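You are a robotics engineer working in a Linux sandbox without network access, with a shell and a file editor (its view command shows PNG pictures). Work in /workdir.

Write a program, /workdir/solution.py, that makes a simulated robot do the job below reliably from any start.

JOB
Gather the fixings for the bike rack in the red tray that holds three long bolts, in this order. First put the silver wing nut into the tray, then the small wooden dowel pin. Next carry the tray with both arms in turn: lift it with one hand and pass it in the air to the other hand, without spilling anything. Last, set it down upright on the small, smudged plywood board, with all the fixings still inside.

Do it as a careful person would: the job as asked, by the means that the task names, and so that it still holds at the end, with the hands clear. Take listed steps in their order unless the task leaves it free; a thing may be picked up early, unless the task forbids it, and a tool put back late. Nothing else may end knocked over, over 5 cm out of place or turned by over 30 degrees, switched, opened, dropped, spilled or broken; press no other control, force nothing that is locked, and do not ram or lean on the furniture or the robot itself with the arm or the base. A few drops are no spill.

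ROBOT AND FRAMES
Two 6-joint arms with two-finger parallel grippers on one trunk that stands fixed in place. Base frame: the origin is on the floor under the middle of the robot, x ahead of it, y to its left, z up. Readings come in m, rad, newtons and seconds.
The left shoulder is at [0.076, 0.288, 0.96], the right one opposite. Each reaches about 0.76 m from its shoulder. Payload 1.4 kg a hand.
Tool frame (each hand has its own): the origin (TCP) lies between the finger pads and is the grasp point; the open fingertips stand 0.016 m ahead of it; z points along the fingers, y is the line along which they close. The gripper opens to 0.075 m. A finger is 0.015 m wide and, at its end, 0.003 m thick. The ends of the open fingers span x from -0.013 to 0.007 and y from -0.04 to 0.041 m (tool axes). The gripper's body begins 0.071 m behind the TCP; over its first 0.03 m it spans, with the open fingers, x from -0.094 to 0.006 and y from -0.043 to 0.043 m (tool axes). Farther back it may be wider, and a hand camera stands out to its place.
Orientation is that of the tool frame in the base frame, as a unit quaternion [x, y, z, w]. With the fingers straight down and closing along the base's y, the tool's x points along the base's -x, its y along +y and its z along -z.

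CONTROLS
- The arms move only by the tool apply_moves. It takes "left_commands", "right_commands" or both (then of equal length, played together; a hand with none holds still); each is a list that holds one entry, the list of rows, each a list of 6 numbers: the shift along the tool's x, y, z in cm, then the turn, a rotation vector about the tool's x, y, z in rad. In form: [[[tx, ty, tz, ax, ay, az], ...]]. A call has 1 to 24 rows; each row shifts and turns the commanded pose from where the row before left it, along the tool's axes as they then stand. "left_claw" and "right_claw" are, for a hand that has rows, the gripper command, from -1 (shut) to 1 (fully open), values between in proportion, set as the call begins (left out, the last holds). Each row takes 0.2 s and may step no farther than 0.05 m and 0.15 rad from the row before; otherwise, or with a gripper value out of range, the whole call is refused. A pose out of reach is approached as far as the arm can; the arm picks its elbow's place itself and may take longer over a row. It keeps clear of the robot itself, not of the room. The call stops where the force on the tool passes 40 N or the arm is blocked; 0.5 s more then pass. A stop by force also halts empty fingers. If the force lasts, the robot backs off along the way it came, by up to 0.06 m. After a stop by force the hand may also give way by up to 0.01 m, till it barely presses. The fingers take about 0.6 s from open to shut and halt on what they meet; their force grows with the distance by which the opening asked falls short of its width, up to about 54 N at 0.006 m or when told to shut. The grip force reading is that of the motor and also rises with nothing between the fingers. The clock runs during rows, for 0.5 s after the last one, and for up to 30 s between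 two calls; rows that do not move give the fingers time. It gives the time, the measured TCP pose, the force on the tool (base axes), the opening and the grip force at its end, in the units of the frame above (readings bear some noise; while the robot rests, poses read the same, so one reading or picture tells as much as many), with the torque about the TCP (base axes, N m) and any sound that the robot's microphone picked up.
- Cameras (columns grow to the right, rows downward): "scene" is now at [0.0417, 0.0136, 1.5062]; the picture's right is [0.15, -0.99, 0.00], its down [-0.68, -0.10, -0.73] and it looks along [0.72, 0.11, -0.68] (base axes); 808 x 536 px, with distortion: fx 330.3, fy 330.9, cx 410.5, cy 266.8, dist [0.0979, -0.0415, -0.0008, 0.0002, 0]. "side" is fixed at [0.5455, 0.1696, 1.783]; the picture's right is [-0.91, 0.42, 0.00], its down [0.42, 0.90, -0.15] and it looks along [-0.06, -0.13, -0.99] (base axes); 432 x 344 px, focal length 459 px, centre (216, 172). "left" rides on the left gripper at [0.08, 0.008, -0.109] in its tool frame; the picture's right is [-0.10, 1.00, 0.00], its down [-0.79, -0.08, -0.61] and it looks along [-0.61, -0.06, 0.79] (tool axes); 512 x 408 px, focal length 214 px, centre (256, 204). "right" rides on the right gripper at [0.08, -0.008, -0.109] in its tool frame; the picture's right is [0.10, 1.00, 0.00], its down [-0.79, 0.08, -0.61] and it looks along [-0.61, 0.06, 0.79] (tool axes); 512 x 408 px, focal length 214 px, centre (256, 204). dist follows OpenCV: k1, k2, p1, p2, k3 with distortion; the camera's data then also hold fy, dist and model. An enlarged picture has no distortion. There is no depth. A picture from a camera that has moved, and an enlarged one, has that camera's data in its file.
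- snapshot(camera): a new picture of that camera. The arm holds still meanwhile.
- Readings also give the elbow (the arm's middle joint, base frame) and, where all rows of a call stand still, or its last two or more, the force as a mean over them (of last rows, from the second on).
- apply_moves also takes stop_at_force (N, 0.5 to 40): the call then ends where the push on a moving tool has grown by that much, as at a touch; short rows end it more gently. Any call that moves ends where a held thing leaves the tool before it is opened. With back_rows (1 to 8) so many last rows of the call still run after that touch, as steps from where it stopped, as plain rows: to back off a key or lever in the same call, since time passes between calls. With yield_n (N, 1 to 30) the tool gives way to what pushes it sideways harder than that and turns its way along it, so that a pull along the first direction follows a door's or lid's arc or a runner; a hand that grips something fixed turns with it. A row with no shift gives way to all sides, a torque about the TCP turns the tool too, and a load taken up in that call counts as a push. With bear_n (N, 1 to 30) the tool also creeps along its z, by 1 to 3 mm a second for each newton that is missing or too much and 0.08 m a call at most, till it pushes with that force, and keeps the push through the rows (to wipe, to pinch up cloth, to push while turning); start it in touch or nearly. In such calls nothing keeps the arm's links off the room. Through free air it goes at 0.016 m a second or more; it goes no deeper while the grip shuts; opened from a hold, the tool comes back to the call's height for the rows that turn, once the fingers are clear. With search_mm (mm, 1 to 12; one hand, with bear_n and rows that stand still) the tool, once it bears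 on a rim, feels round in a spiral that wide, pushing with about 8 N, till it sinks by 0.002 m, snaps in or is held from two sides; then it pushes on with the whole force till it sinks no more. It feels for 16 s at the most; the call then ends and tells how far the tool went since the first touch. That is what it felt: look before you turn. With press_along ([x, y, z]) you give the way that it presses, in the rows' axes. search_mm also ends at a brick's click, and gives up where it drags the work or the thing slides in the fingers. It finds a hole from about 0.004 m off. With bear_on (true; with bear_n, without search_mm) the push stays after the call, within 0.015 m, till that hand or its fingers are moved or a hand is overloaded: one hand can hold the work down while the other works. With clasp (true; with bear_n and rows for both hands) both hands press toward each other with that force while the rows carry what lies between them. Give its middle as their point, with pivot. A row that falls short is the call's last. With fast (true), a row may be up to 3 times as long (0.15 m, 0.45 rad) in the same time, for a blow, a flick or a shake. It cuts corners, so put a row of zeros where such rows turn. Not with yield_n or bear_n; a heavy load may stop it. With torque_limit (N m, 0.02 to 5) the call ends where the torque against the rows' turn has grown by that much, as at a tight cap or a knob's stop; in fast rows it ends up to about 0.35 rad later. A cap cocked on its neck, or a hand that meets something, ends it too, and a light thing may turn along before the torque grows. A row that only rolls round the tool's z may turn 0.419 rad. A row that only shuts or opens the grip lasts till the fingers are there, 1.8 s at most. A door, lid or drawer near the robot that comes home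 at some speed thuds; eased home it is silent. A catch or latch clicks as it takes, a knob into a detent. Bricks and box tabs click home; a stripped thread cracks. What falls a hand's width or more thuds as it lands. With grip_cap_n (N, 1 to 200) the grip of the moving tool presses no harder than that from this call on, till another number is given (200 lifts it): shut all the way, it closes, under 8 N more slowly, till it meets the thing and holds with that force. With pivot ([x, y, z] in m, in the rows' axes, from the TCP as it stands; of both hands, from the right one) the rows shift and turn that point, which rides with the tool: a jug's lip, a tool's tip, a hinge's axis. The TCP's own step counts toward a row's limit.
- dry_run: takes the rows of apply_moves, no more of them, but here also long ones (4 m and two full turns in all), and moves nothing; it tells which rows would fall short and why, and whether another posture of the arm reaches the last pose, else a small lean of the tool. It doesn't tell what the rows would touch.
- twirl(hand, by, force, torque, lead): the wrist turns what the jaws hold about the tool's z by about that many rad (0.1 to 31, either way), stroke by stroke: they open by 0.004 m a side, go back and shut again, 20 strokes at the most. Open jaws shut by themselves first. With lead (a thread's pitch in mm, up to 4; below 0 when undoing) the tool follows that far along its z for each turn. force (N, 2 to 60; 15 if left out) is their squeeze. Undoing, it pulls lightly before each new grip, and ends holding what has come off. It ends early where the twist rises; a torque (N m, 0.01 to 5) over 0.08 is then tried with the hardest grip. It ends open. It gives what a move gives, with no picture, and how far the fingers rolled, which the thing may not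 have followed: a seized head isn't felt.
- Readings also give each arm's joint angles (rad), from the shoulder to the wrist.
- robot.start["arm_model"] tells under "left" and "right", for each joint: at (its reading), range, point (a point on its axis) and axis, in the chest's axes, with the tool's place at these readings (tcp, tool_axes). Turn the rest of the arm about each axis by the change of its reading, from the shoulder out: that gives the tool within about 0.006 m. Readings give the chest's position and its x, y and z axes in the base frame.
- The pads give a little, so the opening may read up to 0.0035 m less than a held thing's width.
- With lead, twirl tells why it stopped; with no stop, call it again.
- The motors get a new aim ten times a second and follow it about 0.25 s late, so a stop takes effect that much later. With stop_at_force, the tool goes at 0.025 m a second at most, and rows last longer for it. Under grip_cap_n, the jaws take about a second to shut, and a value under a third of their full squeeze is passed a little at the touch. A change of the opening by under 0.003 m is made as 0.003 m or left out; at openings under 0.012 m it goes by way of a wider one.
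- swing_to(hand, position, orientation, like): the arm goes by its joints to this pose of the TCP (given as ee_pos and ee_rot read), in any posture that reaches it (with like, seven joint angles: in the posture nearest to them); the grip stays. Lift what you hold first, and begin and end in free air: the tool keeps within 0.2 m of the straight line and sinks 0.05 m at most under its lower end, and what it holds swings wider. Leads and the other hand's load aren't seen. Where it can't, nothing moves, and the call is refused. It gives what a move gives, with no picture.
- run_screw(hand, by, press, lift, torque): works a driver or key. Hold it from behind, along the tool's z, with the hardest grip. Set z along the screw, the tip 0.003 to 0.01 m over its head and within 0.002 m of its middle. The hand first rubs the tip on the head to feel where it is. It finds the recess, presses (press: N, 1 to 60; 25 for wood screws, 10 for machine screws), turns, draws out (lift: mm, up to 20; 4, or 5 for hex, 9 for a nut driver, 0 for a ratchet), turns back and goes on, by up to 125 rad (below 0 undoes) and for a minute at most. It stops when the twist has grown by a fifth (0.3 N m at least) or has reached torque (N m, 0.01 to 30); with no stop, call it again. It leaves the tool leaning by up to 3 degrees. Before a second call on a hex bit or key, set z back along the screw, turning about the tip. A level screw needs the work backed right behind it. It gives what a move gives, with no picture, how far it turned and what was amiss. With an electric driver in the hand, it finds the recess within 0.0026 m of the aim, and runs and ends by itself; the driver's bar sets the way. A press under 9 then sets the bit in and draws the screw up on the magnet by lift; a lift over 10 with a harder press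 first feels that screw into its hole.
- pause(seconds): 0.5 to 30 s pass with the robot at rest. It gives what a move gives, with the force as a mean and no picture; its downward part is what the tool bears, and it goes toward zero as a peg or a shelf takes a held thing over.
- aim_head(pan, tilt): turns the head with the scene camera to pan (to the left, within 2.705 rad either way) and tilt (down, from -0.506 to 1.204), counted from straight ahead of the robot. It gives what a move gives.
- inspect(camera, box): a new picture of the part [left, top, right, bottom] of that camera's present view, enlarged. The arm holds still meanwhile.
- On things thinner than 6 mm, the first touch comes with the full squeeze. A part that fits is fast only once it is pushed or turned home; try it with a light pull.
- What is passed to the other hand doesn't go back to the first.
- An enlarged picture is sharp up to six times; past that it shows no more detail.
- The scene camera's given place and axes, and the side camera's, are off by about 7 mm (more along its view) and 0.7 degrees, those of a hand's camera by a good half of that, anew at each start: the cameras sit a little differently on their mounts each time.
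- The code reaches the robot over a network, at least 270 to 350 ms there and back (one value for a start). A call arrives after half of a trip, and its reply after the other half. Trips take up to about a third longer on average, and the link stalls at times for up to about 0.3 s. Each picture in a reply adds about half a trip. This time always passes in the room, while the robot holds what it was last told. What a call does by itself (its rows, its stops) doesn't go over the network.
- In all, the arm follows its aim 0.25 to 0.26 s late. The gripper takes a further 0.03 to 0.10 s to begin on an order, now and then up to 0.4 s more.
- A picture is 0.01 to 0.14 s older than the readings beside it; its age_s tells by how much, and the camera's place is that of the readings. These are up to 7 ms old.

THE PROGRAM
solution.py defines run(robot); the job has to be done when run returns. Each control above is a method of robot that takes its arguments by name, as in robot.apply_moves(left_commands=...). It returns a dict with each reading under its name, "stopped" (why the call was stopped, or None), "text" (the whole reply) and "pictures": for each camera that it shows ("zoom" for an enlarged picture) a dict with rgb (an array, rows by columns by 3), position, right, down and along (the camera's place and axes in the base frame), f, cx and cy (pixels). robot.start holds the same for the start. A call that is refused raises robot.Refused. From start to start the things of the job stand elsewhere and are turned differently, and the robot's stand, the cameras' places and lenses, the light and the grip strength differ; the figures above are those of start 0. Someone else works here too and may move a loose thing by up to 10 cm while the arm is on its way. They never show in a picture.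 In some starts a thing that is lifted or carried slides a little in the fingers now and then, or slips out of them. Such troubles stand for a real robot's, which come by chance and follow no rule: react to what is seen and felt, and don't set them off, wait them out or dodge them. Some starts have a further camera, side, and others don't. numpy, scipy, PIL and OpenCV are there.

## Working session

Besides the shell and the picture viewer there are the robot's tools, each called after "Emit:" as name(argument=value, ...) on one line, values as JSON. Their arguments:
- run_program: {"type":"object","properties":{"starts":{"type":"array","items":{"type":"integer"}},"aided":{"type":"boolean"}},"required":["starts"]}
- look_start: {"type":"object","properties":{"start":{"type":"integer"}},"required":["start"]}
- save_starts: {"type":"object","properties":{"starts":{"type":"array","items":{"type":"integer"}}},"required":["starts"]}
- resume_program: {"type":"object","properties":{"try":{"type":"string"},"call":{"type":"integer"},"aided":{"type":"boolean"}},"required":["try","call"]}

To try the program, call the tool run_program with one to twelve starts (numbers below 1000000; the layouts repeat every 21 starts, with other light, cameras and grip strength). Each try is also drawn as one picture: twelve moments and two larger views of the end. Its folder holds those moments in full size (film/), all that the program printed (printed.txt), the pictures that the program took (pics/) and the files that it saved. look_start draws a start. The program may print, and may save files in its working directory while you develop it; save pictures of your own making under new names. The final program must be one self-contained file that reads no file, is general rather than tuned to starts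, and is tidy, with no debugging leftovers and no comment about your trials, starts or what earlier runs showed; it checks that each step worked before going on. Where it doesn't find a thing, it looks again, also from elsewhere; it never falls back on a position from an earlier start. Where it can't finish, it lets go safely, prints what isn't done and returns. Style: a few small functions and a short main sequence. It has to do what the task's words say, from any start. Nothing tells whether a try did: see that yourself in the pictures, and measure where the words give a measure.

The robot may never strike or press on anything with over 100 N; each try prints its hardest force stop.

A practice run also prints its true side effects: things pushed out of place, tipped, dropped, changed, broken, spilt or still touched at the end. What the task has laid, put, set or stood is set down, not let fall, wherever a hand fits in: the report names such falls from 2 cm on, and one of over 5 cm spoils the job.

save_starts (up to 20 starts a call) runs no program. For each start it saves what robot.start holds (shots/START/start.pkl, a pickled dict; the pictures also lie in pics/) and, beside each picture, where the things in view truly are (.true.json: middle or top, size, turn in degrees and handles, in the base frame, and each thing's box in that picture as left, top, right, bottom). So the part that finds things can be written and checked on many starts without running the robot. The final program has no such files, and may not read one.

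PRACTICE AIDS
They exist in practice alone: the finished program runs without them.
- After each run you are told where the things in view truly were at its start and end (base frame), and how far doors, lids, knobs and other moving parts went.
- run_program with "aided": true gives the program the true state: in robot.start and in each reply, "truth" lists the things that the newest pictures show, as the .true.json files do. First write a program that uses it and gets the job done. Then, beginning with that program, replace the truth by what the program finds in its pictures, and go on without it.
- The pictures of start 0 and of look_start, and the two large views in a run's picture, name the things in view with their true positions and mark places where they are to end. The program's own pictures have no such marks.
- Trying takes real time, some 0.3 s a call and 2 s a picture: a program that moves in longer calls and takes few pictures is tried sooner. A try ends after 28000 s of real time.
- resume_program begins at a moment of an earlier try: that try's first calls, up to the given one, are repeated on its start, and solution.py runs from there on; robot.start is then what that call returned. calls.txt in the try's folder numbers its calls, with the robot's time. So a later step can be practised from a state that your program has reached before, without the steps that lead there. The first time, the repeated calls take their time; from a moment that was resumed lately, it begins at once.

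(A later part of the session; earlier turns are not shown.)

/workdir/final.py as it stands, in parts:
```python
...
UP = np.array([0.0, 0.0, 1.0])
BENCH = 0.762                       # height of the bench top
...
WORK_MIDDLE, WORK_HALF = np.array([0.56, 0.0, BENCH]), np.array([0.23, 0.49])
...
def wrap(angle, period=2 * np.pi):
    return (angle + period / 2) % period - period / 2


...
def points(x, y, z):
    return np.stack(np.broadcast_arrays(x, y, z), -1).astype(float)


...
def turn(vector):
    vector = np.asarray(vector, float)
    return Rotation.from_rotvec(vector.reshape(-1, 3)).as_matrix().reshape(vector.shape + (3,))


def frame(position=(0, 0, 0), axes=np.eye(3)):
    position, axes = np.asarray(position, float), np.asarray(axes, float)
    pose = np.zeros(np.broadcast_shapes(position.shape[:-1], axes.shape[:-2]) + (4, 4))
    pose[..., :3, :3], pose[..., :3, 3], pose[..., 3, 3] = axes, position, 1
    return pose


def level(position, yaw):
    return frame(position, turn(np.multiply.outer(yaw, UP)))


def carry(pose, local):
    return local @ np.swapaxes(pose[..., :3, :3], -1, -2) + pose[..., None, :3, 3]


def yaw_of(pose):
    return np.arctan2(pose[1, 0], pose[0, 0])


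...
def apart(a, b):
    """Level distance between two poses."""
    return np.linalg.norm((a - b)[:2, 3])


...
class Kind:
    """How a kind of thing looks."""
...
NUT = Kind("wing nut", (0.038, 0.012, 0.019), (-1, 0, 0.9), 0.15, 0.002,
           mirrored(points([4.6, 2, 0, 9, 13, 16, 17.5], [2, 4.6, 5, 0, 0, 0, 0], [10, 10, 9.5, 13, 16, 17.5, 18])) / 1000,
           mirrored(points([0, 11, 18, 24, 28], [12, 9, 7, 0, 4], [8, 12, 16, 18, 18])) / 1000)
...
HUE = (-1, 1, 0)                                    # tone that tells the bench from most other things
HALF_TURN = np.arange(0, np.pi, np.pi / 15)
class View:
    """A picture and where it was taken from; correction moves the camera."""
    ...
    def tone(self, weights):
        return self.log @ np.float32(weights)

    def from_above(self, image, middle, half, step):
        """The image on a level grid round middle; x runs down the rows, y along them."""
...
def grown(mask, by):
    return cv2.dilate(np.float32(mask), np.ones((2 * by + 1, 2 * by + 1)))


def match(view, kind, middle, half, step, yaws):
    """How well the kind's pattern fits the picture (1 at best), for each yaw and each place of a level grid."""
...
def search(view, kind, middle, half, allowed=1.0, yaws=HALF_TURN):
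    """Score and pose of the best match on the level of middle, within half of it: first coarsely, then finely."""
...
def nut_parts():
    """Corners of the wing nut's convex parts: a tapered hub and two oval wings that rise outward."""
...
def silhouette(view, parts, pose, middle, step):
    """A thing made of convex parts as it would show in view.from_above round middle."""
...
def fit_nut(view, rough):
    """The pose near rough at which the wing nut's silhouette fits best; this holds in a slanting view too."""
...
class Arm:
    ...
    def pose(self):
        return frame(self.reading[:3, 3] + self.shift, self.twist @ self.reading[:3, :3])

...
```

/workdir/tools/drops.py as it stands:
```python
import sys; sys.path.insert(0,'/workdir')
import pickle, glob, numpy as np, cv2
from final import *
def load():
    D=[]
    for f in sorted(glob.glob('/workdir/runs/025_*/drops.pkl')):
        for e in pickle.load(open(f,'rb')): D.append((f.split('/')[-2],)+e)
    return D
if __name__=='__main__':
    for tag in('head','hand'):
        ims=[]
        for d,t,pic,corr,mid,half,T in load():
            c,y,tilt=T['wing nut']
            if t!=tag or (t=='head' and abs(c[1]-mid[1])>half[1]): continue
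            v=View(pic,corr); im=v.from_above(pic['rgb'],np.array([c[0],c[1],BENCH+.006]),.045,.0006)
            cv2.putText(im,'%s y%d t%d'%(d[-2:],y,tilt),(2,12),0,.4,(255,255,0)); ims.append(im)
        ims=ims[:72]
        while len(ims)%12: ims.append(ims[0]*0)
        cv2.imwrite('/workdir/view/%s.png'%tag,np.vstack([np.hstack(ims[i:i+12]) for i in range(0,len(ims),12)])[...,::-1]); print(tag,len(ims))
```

View /workdir/view/head.png

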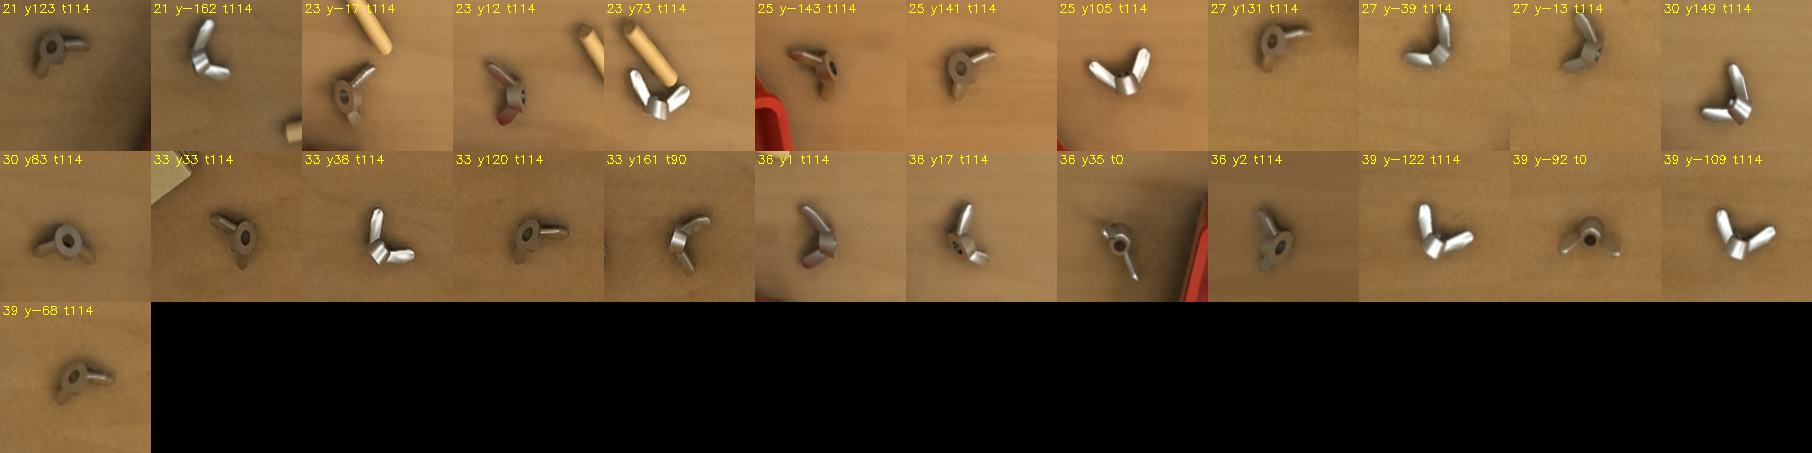

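View /workdir/view/hand.png

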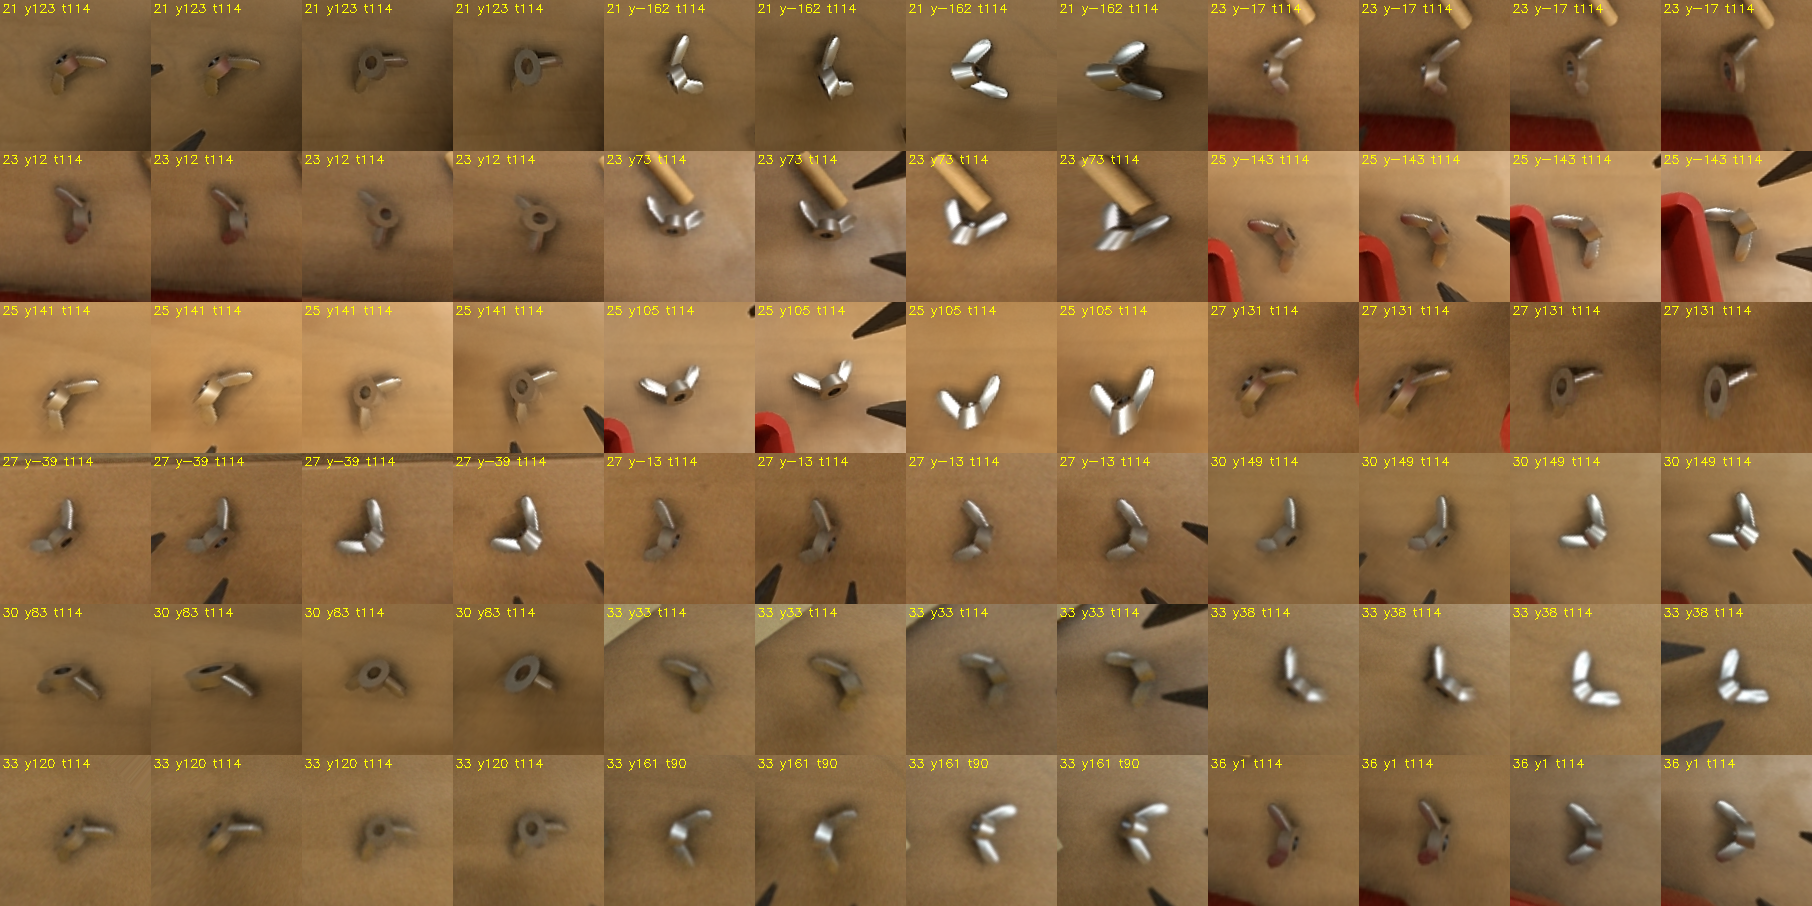

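```bash
cd /workdir; cat > /tmp/t.py <<'EOF'
import sys; sys.path.insert(0,'/workdir/tools')
from drops import *
rows=[]
E=[e for e in load() if e[1]=='head' and abs(e[6]['wing nut'][0][1]-e[4][1])<e[5][1]]
H=[e for e in load() if e[1]=='hand']
sel=[E[i] for i in (0,2,3,5,6,8,10,12,13,15,17,20,24)]+[H[i] for i in (2,11,13,15,27,35,49,54,61,62,71)]
for w,sc in (((-1,0,.9),.3),((-1,0,.6),.3),((-1,0,0),.5),((0,-1,1),.2),((-1,1,0),.15)):
    ims=[]
    for d,t,pic,corr,mid,half,T in sel:
        c,y,tilt=T['wing nut']; v=View(pic,corr)
        g=v.from_above(v.tone(w),np.array([c[0],c[1],BENCH+.006]),.045,.0006); g-=np.median(g)
        ims.append(np.uint8(np.clip(g/sc*128+128,0,255)))
    rows.append(ims)
cv2.imwrite('/workdir/view/a.png',np.vstack([np.hstack(r[:12]) for r in rows[:4]]+[np.hstack(r[12:]) for r in rows[:3]]))
EOF
python3 /tmp/t.py
```

```text
(no output)
```

View /workdir/view/a.png

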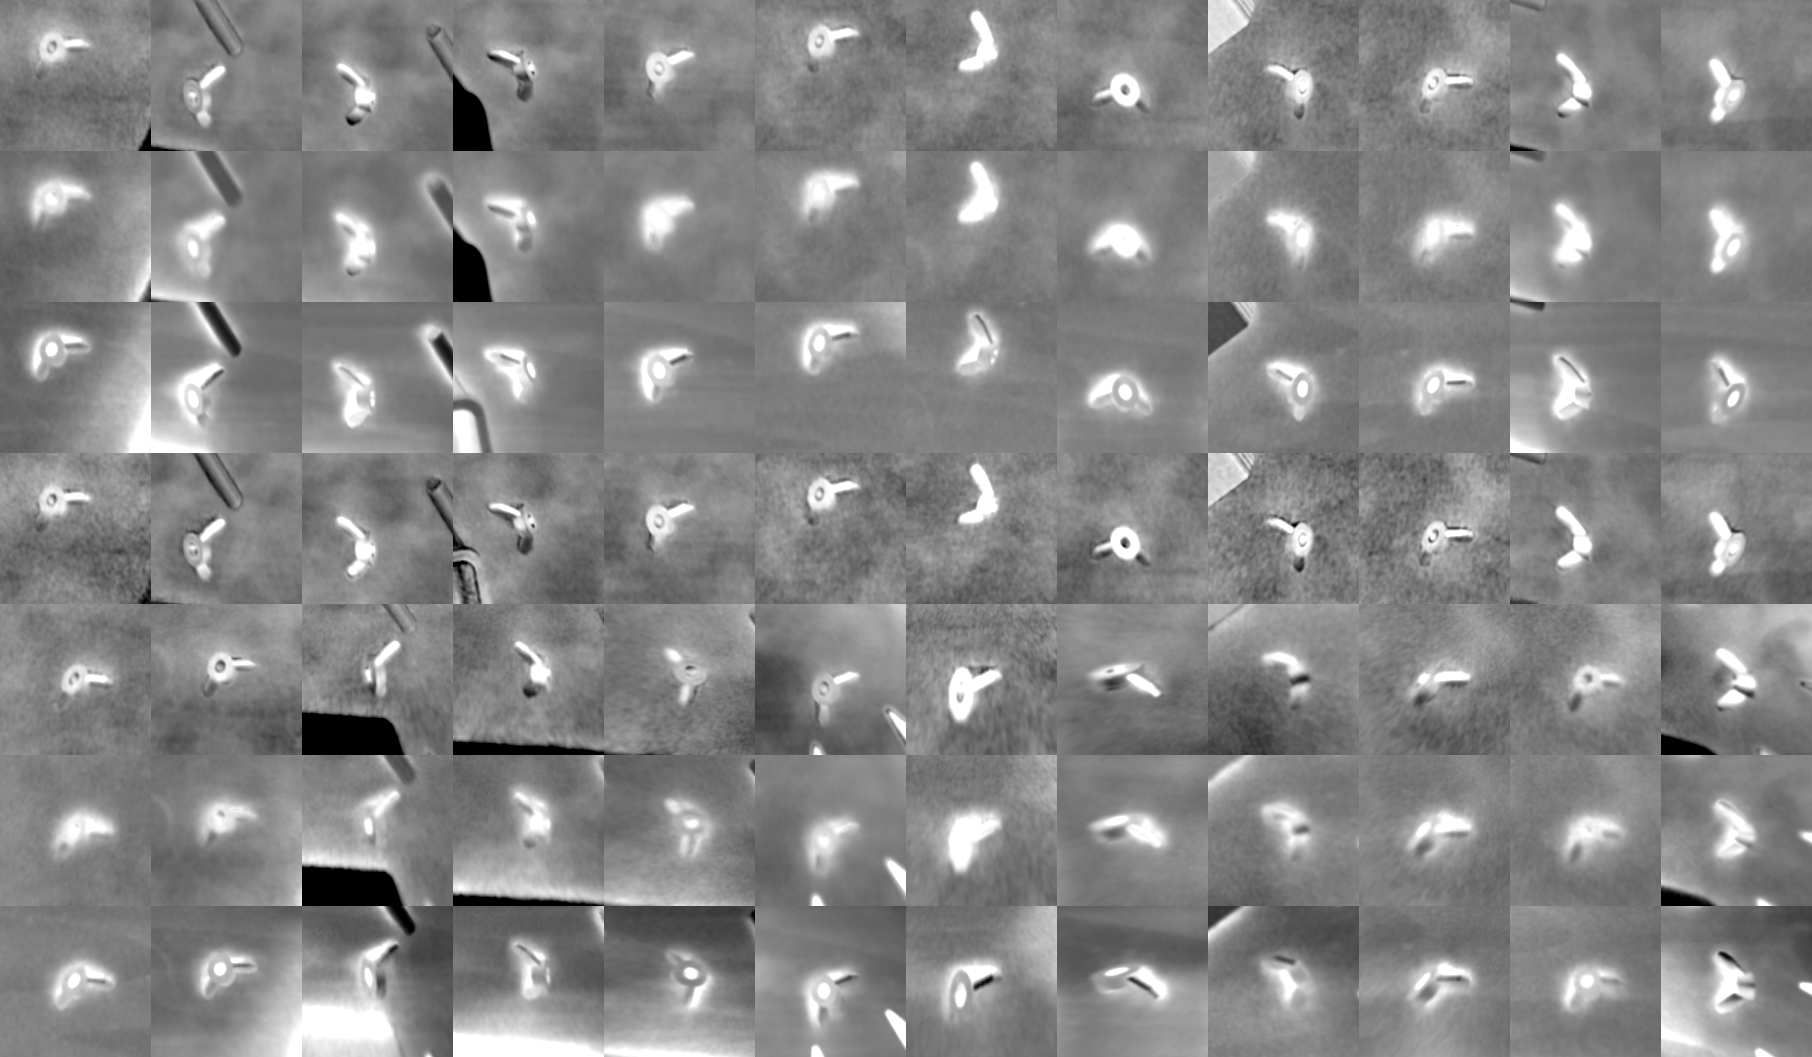

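```bash
cd /workdir; ls runs/023_start75/pics | head -30; head -c 900 runs/023_start75/pics/$(ls runs/023_start75/pics | grep json | grep zoom | sed -n 3p); echo; head -24 runs/023_start75/calls.txt | cut -c1-150; ls runs | awk -F_ '{print $1}' | uniq -c | tr '\n' ' '
```

```text
000_left.json
000_left.png
000_right.json
000_right.png
000_scene.json
000_scene.png
000_side.json
000_side.png
003_zoom.json
003_zoom.png
007_zoom.json
007_zoom.png
009_zoom.json
009_zoom.png
012_scene.json
012_scene.png
013_zoom.json
013_zoom.png
014_zoom.json
014_zoom.png
015_zoom.json
015_zoom.png
016_zoom.json
016_zoom.png
018_zoom.json
018_zoom.png
020_zoom.json
020_zoom.png
024_left.json
024_left.png
{"position": [0.2394, -0.3072, 1.0397], "right": [-0.0965, 0.9951, -0.0209], "down": [0.6562, 0.0793, 0.7504], "along": [0.7484, 0.0587, -0.6607], "f": 545.4, "cx": 256.0, "cy": 290.7, "age_s": 0.114}
1 1.3 s aim_head
2 2.3 s apply_moves
3 2.6 s inspect
4 6.6 s apply_moves
5 7.6 s apply_moves
6 7.9 s inspect
7 10.1 s apply_moves
8 10.4 s inspect
9 13.2 s apply_moves
10 13.5 s snapshot
11 14.2 s inspect
12 15.8 s inspect
13 18.2 s inspect
14 18.6 s inspect
15 25.7 s inspect
16 26.2 s inspect
17 35.4 s apply_moves
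18 36.5 s apply_moves
19 36.8 s snapshot
20 38.6 s apply_moves
21 40.2 s apply_moves
22 43.1 s apply_moves
23 44.1 s apply_moves
24 45.1 s apply_moves
      1 003       6 004       1 005       1 006       1 007       1 008      12 009      12 010       1 011       1 012      10 013      12 014      10 015      10 016       8 017       8 018       8 019       8 020       4 021      11 022      10 023       4 024       8 025 
```

```bash
cd /workdir; cat > tools/replay.py <<'EOF'
import sys; sys.path.insert(0,'/workdir')
import pickle, glob, json, re, numpy as np, cv2
from final import *
def pic(f):
    p=json.load(open(f[:-4]+'.json')); p['rgb']=cv2.imread(f)[...,::-1].copy(); return p
def head_zooms(d):
    out=[]
    for f in sorted(glob.glob(d+'/pics/*_zoom.png')):
        j=json.load(open(f[:-4]+'.json'))
        if j['position'][2]>1.35 and j['position'][0]<.3: out.append(f)
    return out
def bare_of(ov):
    hue=ov.tone(HUE); hue-=np.percentile(ov.from_above(hue,WORK_MIDDLE,WORK_HALF/2,0.004),45)
    return cv2.blur(np.float32(np.abs(hue)<0.07),(45,45))
def first_truth(d):
    T={}
    for l in open(d+'/trace.txt'):
        m=re.match(r'\s+TRUTH (.*) (\[.*\]) (\S+) (\S+)',l)
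        if m and m[1] not in T: T[m[1]]=(eval(m[2]),float(m[3]),float(m[4]))
    return T
ZONES=[(WORK_MIDDLE+[0,s*WORK_HALF[1]/2,0],WORK_HALF/[1,2]+.005) for s in(-1,1)]
EOF
cat > /tmp/t.py <<'EOF'
import sys; sys.path.insert(0,'/workdir/tools')
from replay import *
from drops import load
import itertools
TIP=frame([0,0.0087,0.0091],turn([np.radians(114),0,0]))
def sym(p): return np.unique(np.r_[p,p*[-1,1,1]],axis=0)
def kind(tone,c,v=0):
    on=carry(TIP,sym(points([0,4,0,9,13,16],0,[2,5,8,12,15,17]))/1000)
    off=sym(points([0,13,22,27,16,0],[22,17,5,-10,-18,-14],[6,6,4,2,2,2]))/1000
    return Kind('x',(.038,.022,.015),tone,c,.002,on,off)
FULL=np.arange(0,2*np.pi,np.pi/12)
if __name__=='__main__':
  D=load()
  for tone,c in (((-1,0,.9),.15),((-1,0,.75),.15),((-1,0,.6),.15),((-1,0,.6),.2),((-1,0,.45),.2)):
    K=kind(tone,c); R={'head':[],'hand':[]}
    for d,t,p,corr,mid,half,T in D:
        cc,y,tilt=T['wing nut']
        if tilt<45 or (t=='head' and abs(cc[1]-mid[1])>half[1]): continue
        v=View(p,corr); s,q=search(v,K,np.array([cc[0],cc[1],BENCH]),.035,yaws=FULL)
        R[t].append((s,np.degrees(abs(wrap(yaw_of(q)-np.radians(y),np.pi))),1000*np.linalg.norm(q[:2,3]-cc[:2])))
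    print(tone,c)
    for t in R: print('  ',t,len(R[t]),*[np.percentile(np.array(R[t])[:,i],[0,10,25,50,75,90,100]).round(2) for i in range(3)])
EOF
time python3 /tmp/t.py
```

```text
(-1, 0, 0.9) 0.15
   head 23 [0.74 0.89 0.94 0.99 1.   1.   1.  ] [ 0.48  0.79  1.24  3.7   9.72 11.91 15.02] [ 4.8   6.36  7.62 11.24 16.45 19.34 21.74]
   hand 92 [0.57 0.78 0.87 0.98 1.   1.   1.  ] [6.000e-02 1.150e+00 2.750e+00 6.500e+00 1.248e+01 2.117e+01 8.106e+01] [ 0.46  1.89  3.42  6.93 10.08 13.47 52.67]
(-1, 0, 0.75) 0.15
   head 23 [0.83 0.97 0.99 1.   1.   1.   1.  ] [ 0.21  0.76  0.95  2.4   6.1  12.65 24.4 ] [ 4.11  6.24  8.06 11.54 16.68 19.02 22.35]
   hand 92 [0.71 0.84 0.93 0.99 1.   1.   1.  ] [ 0.12  0.78  2.34  4.45  9.14 20.22 28.74] [ 0.79  1.95  3.4   5.98  8.87 11.91 46.88]
(-1, 0, 0.6) 0.15
   head 23 [0.97 0.98 1.   1.   1.   1.   1.  ] [ 0.03  0.26  0.74  2.34  5.68  9.61 10.17] [ 2.66  6.5   8.   11.69 16.94 19.83 21.79]
   hand 92 [0.76 0.91 0.95 1.   1.   1.   1.  ] [ 0.11  0.64  1.74  4.42  7.88 17.84 82.35] [ 0.43  2.2   3.41  5.43  8.11 11.79 55.38]
(-1, 0, 0.6) 0.2
   head 23 [0.87 0.96 0.99 1.   1.   1.   1.  ] [ 0.03  0.55  1.59  3.14  5.46  8.65 11.37] [ 2.58  5.84  8.03 11.49 16.77 19.08 22.49]
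   hand 92 [0.73 0.88 0.91 0.97 1.   1.   1.  ] [1.000e-02 1.090e+00 1.790e+00 3.900e+00 7.420e+00 1.884e+01 3.039e+01] [ 0.29  2.33  3.12  5.03  8.33 11.88 44.43]
(-1, 0, 0.45) 0.2
   head 23 [0.89 0.95 0.98 0.99 1.   1.   1.  ] [0.05 0.28 1.34 2.62 4.45 6.73 8.3 ] [ 2.15  5.12  8.21 12.27 16.95 20.28 21.98]
   hand 92 [0.72 0.81 0.89 0.94 0.98 1.   1.  ] [ 0.25  1.22  2.2   6.67 14.93 23.62 89.44] [ 0.29  2.57  3.89  6.11  8.33 11.84 20.86]
real	1m33.854s
user	1m32.052s
sys	0m1.292s
```

```bash
cd /workdir; cp /tmp/t.py tools/t_top.py; cat > /tmp/t2.py <<'EOF'
import sys; sys.path.insert(0,'/workdir/tools')
from t_top import *
from multiprocessing import Pool
def one(d):
    z=head_zooms(d); ov=View(pic(z[0])); bare=bare_of(ov); T=first_truth(d); c=np.array(T['wing nut'][0]); out=[]
    for K,Y in [(NUT,HALF_TURN)]+[(kind(t,cc),FULL) for t,cc in(((-1,0,.9),.15),((-1,0,.75),.18),((-1,0,.6),.2),((-1,0,.6),.25))]:
        best=[]; true=0
        for f,(mid,half) in zip(z[2:4],ZONES):
            v=View(pic(f)); ok=ov.from_above(bare,mid,half,.002)>.4
            x,y=[(np.arange(n)-n//2)*.002+m for n,m in zip(ok.shape,mid)]
            far=np.hypot(x[:,None]-c[0],y[None]-c[1])>.06
            best.append(search(v,K,mid,half,ok&far,Y))
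            if abs(c[1]-mid[1])<half[1]: true=max(true,search(v,K,np.r_[c[:2],BENCH],.03,yaws=Y)[0])
        s,p=max(best,key=lambda e:e[0]); out.append('%.2f/%.2f(%3d,%4d)'%(true,s,*1000*p[:2,3]))
    return d[-2:]+' '+'  '.join(out)
with Pool(2) as P:
    for l in P.imap(one,sorted(glob.glob('/workdir/runs/02[23]_*'))): print(l,flush=True)
EOF
time OMP_NUM_THREADS=1 python3 /tmp/t2.py
```

```text
63 0.78/0.59(698, 218)  0.96/0.77(705, 214)  0.99/0.69(543,-124)  1.00/0.83(746, 258)  0.94/0.75(745, 259)
64 0.95/0.60(608,-102)  1.00/0.68(753, 348)  1.00/0.70(676, 174)  1.00/0.78(670, 167)  1.00/0.69(670, 167)
65 0.99/0.53(735, 367)  0.80/0.69(747, 378)  0.82/0.53(738, 376)  0.83/0.71(768,  42)  0.79/0.75(755, 101)
66 0.86/0.54(724, 255)  0.95/0.61(727, 265)  0.98/0.65(444,-214)  0.98/0.81(443,-214)  0.94/0.76(715,  35)
67 0.89/0.61(701, 174)  0.97/0.77(709, 169)  0.99/0.67(703, 179)  1.00/0.81(753, 214)  0.94/0.76(757, 223)
68 0.96/0.66(480,-472)  0.99/0.63(681, 394)  1.00/0.63(497, -81)  1.00/0.78(498, -86)  0.98/0.69(746, 332)
69 0.86/0.62(694, 125)  0.94/0.70(693, 131)  0.96/0.67(694, 122)  0.97/0.79(695, 115)  0.94/0.75(748, 206)
70 0.97/0.61(776, 319)  0.99/0.69(697, 364)  1.00/0.65(723, 394)  0.98/0.79(421,-120)  0.97/0.76(679, 134)
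71 0.96/0.63(650, 183)  0.90/0.71(651, 180)  0.91/0.70(652, 177)  0.92/0.81(651, 169)  0.88/0.74(651, 168)
72 0.93/0.69(764, 124)  0.92/0.73(765, 120)  0.94/0.69(767, 130)  0.95/0.80(766, 114)  0.89/0.71(767, 115)
73 0.95/0.72(797, 276)  0.83/0.66(681, 355)  0.86/0.74(502,-175)  0.87/0.85(502,-177)  0.84/0.75(747, 358)
74 0.85/0.58(776, 209)  0.92/0.72(707, 151)  0.93/0.75(708, 148)  0.95/0.84(707, 144)  0.93/0.77(725, 284)
75 0.93/0.62(505,-486)  0.80/0.72(710, 118)  0.83/0.73(711, 115)  0.83/0.82(711, 112)  0.80/0.75(712, 114)
76 1.00/0.63(661, 212)  0.83/0.71(662, 209)  0.83/0.69(661, 208)  0.85/0.81(662, 203)  0.83/0.73(663, 206)
77 0.88/0.63(718, 166)  0.93/0.69(717, 170)  0.95/0.70(719, 160)  0.98/0.84(603,-292)  0.95/0.76(720, 158)
78 0.98/0.60(703, 111)  0.98/0.73(704, 107)  0.99/0.71(704, 103)  0.99/0.79(704, 102)  0.96/0.71(705, 103)
79 0.87/0.62(712, 117)  0.85/0.72(701, 345)  0.89/0.71(714, 112)  0.92/0.81(714, 107)  0.91/0.76(714, 109)
80 0.93/0.51(569,-216)  1.00/0.67(729, 313)  1.00/0.70(796, 320)  1.00/0.79(571,-222)  0.97/0.76(796, 317)
81 0.95/0.60(505,-251)  1.00/0.70(706, 287)  1.00/0.71(720, 186)  1.00/0.78(721, 185)  0.95/0.82(720, 184)
82 0.93/0.61(589, -43)  1.00/0.72(703, 230)  1.00/0.76(704, 226)  0.99/0.86(704, 222)  0.93/0.81(704, 223)
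83 0.93/0.67(776, 269)  0.94/0.74(655, 150)  0.96/0.72(656, 146)  0.97/0.82(656, 141)  0.92/0.73(656, 141)
real	4m15.206s
user	4m39.822s
sys	3m9.539s
```

```bash
cd /workdir; cat > tools/t_nut.py <<'EOF'
import sys; sys.path.insert(0,'/workdir/tools')
from t_top import *
from multiprocessing import Pool
import final
TOP=kind((-1,0,.75),.18)
def data():
    S=[]
    for d in sorted(glob.glob('/workdir/runs/02[0234]_*')):
        try: st=pickle.load(open(d+'/store.pkl','rb'))
        except Exception: continue
        k=0
        for e in st:
            if e[0]=='search' and e[4]=='wing nut' and e[7]['wing nut'][2]<20 and k<2:
                k+=1; S.append((d[-11:]+'#%d'%e[1],e[2],e[3],e[5],e[6],e[7]['wing nut']))
    for i,(d,t,p,corr,mid,half,T) in enumerate(load()):
        if t=='hand' and T['wing nut'][2]>45: S.append((d+'@%d'%i,p,corr,mid,.03,T['wing nut']))
    return S
def fit2(view,rough,tone=(-1,0,.9),level_=0.3,bias=0.0,hat=49,pull=0.0):
    step,middle=0.0005,rough[:3,3]+0.008*UP
    grey=view.from_above(view.tone(tone),middle,0.052,step)
    small=cv2.resize(grey,None,fx=.25,fy=.25,interpolation=cv2.INTER_AREA)
    from scipy.ndimage import median_filter
    if hat: grey=grey-cv2.resize(median_filter(small,hat//4+1),grey.shape)
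    else: grey=grey-np.median(grey)
    ev=np.clip(grey/(level_*np.percentile(grey[64:-64,64:-64],95))-1,-1,1)
    res=[]
    for rest,yaws in((np.eye(4),np.radians(np.arange(0,180,3))),(TIP,np.radians(np.arange(0,360,6)))):
        shapes=[silhouette(view,nut_parts(),pose@rest,middle,step) for pose in level(rough[:3,3],yaws)]
        rim=[s-(grown(s,8)-grown(s,4))/2 for s in shapes]
        cov=np.array([cv2.matchTemplate(np.float32(ev),np.float32(s),cv2.TM_CCORR) for s in rim])
        i,x,y=np.unravel_index(cov.argmax(),cov.shape)
        res.append((cov.max(),level(rough[:3,3]+step*np.array([x-40,y-40,0]),yaws[i]),rest,shapes[i].sum()))
    return res,ev
def one(a):
    name,p,corr,mid,half,(c,y,tilt)=a; v=View(p,corr)
    s0,p0=search(v,NUT,mid,max(half,.03)); s1,p1=search(v,TOP,mid,max(half,.03),yaws=FULL)
    rough=p0 if s0>s1-.1 else p1
    old=fit_nut(v,p0); out=dict(name=name,tilt=tilt,y=np.radians(y),s0=s0,s1=s1,p0=p0,p1=p1,old=old,c=c)
    for key,kw in OPT.items(): out[key]=fit2(v,rough,**kw)[0]
    return out
OPT={'a':dict(hat=0),'b':dict(hat=72),'c':dict(hat=72,tone=(-1,0,.75)),'d':dict(hat=72,tone=(-1,0,.75),level_=.4)}
if __name__=='__main__':
    S=data(); print(len(S))
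    with Pool(2) as P: R=P.map(one,S)
    pickle.dump(R,open('/tmp/nut.pkl','wb'))
EOF
export OMP_NUM_THREADS=1 MALLOC_TRIM_THRESHOLD_=2000000000 MALLOC_MMAP_THRESHOLD_=1000000000; time python3 tools/t_nut.py; cat > /tmp/r.py <<'EOF'
import sys; sys.path.insert(0,'/workdir')
from final import *; import pickle
np.set_printoptions(suppress=True,linewidth=200)
R=pickle.load(open('/tmp/nut.pkl','rb')); q=[0,5,25,50,75,95,100]
def ye(p,r): return np.degrees(abs(wrap(yaw_of(p)-r['y'],np.pi)))
for top in(0,1):
    Q=[r for r in R if (r['tilt']>45)==top and max(r['s0'],r['s1']-.1)>.6]; print('toppled' if top else 'standing',len(Q),'of',sum((r['tilt']>45)==top for r in R))
    print(' s0',np.percentile([r['s0'] for r in Q],q).round(2),' s1',np.percentile([r['s1'] for r in Q],q).round(2),'diff',np.percentile([r['s1']-r['s0'] for r in Q],q).round(2))
    print(' old yaw',np.percentile([ye(r['old'],r) for r in Q],q).round(0),'pattern',np.percentile([ye(r['p1' if top else 'p0'],r) for r in Q],q).round(0))
    for k in [k for k in R[0] if len(k)==1 and k not in 'yc'] + (['c'] if isinstance(R[0]['c'],list) and isinstance(R[0]['c'][0],tuple) else []):
        print(' ',k,'ratio',np.percentile([r[k][1][0]/r[k][0][0] for r in Q],q).round(2),'yaw right model',np.percentile([ye(r[k][top][1],r) for r in Q],q).round(0),
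          'best',np.percentile([ye(max(r[k],key=lambda e:e[0])[1],r) for r in Q],q).round(0),'off',np.percentile([1000*apart(r[k][top][1],r['p1'] if top else r['old']) for r in Q],q).round(1))
EOF
python3 /tmp/r.py
```

```text
158
Still running in the background as job /tmp/bash_jobs.1000/ba59521ab7be (pid 7525).
```

```bash
cat /tmp/bash_jobs.1000/ba59521ab7be/stdout /tmp/bash_jobs.1000/ba59521ab7be/stderr
```

```text
158
standing 66 of 66
 s0 [0.62 0.84 0.91 0.97 1.   1.   1.  ]  s1 [0.6  0.76 0.79 0.82 0.85 0.89 0.95] diff [-0.27 -0.22 -0.18 -0.14 -0.09  0.02  0.1 ]
 old yaw [ 0.  0.  1.  2.  4.  6. 73.] pattern [ 0.  0.  1.  2.  8. 15. 25.]
  a ratio [0.46 0.52 0.59 0.65 0.71 0.9  1.05] yaw right model [ 0.  0.  1.  2.  4.  7. 72.] best [ 0.  0.  1.  2.  4.  7. 72.] off [0.  0.  0.  0.  0.  0.5 0.7]
  b ratio [0.44 0.46 0.56 0.62 0.67 0.84 1.18] yaw right model [ 0.  0.  1.  2.  3.  6. 16.] best [ 0.  0.  1.  2.  3.  6. 51.] off [ 0.   0.   0.   0.5  0.7  1.1 17. ]
  d ratio [0.42 0.47 0.56 0.64 0.69 0.82 1.16] yaw right model [0. 0. 1. 2. 3. 5. 8.] best [0. 0. 1. 2. 3. 5. 8.] off [ 0.   0.   0.   0.5  0.7  1.1 21.5]
  c ratio [0.48 0.54 0.62 0.7  0.74 0.89 1.21] yaw right model [0. 0. 1. 2. 4. 6. 8.] best [ 0.  0.  1.  2.  4.  7. 51.] off [ 0.   0.   0.5  0.5  0.7  1.1 21.5]
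toppled 89 of 92
 s0 [0.46 0.58 0.66 0.73 0.78 0.86 0.91]  s1 [0.7  0.78 0.91 0.99 1.   1.   1.  ] diff [0.09 0.13 0.18 0.22 0.28 0.35 0.4 ]
 old yaw [ 0.  1.  9. 15. 38. 57. 83.] pattern [ 0.  1.  2.  4. 10. 23. 49.]
  a ratio [0.86 0.98 1.13 1.34 1.63 1.99 2.1 ] yaw right model [ 0.  1.  2.  3.  7. 23. 65.] best [ 0.  1.  2.  3.  8. 23. 65.] off [0.  0.2 0.7 1.4 2.5 4.2 9.4]
  b ratio [0.86 0.95 1.14 1.41 1.68 2.01 2.33] yaw right model [ 0.  1.  2.  3.  7. 19. 79.] best [ 0.  1.  1.  3.  6. 20. 79.] off [ 0.   0.5  0.7  1.5  2.5  4.9 13. ]
  d ratio [0.85 0.93 1.1  1.38 1.64 1.93 2.11] yaw right model [ 0.  1.  2.  5.  7. 19. 85.] best [ 0.  1.  2.  5.  9. 21. 85.] off [ 0.   0.2  0.7  1.4  2.2  4.8 13.6]
  c ratio [0.85 0.91 1.13 1.35 1.61 1.88 1.94] yaw right model [ 0.  1.  2.  5.  9. 19. 79.] best [ 0.  1.  2.  5.  9. 20. 79.] off [ 0.   0.5  0.7  1.6  2.5  6.2 12.5]

real	9m40.331s
user	18m11.016s
sys	0m18.415s
```

```bash
cd /workdir; grep -h -E 'SEARCH  (red tray|plywood)' runs/02[023]_*/trace.txt | awk '{print $2, $4}' | sort | uniq -c | awk '$3<0.86' | tr '\n' ';'; echo; for k in 'wing nut' 'dowel pin'; do for d in runs/02[023]_*; do grep -h "SEARCH  $k" $d/trace.txt | head -2 | awk '{print $4}' | sort | tail -1; done | sort | tr '\n' ' '; echo; done; cat tools/sub.py
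```

```text
      1 plywood 0.51;      1 plywood 0.52;      2 plywood 0.53;      1 plywood 0.78;      1 plywood 0.80;      2 plywood 0.81;      2 plywood 0.83;      5 plywood 0.84;      4 plywood 0.85;
0.77 0.79 0.80 0.81 0.85 0.85 0.85 0.87 0.87 0.87 0.89 0.93 0.93 0.93 0.94 0.94 0.94 0.94 0.94 0.95 0.95 0.96 0.97 0.97 0.97 0.97 0.98 0.99 1.00 
0.80 0.86 0.88 0.91 0.92 0.92 0.92 0.92 0.93 0.93 0.93 0.94 0.94 0.94 0.94 0.96 0.97 0.97 0.97 0.98 0.98 0.98 0.98 0.99 0.99 1.00 1.00 1.00 1.00 
def sub(path, old, new):
    path='/workdir/'+path
    s=open(path).read(); assert s.count(old)==1, (path, old, s.count(old)); open(path,'w').write(s.replace(old,new))
def between(path, a, b, new):
    path='/workdir/'+path
    s=open(path).read(); assert s.count(a)==1,(path,a,s.count(a)); i=s.index(a); j=s.index(b,i) if b else len(s); open(path,'w').write(s[:i]+new+s[j:])
```

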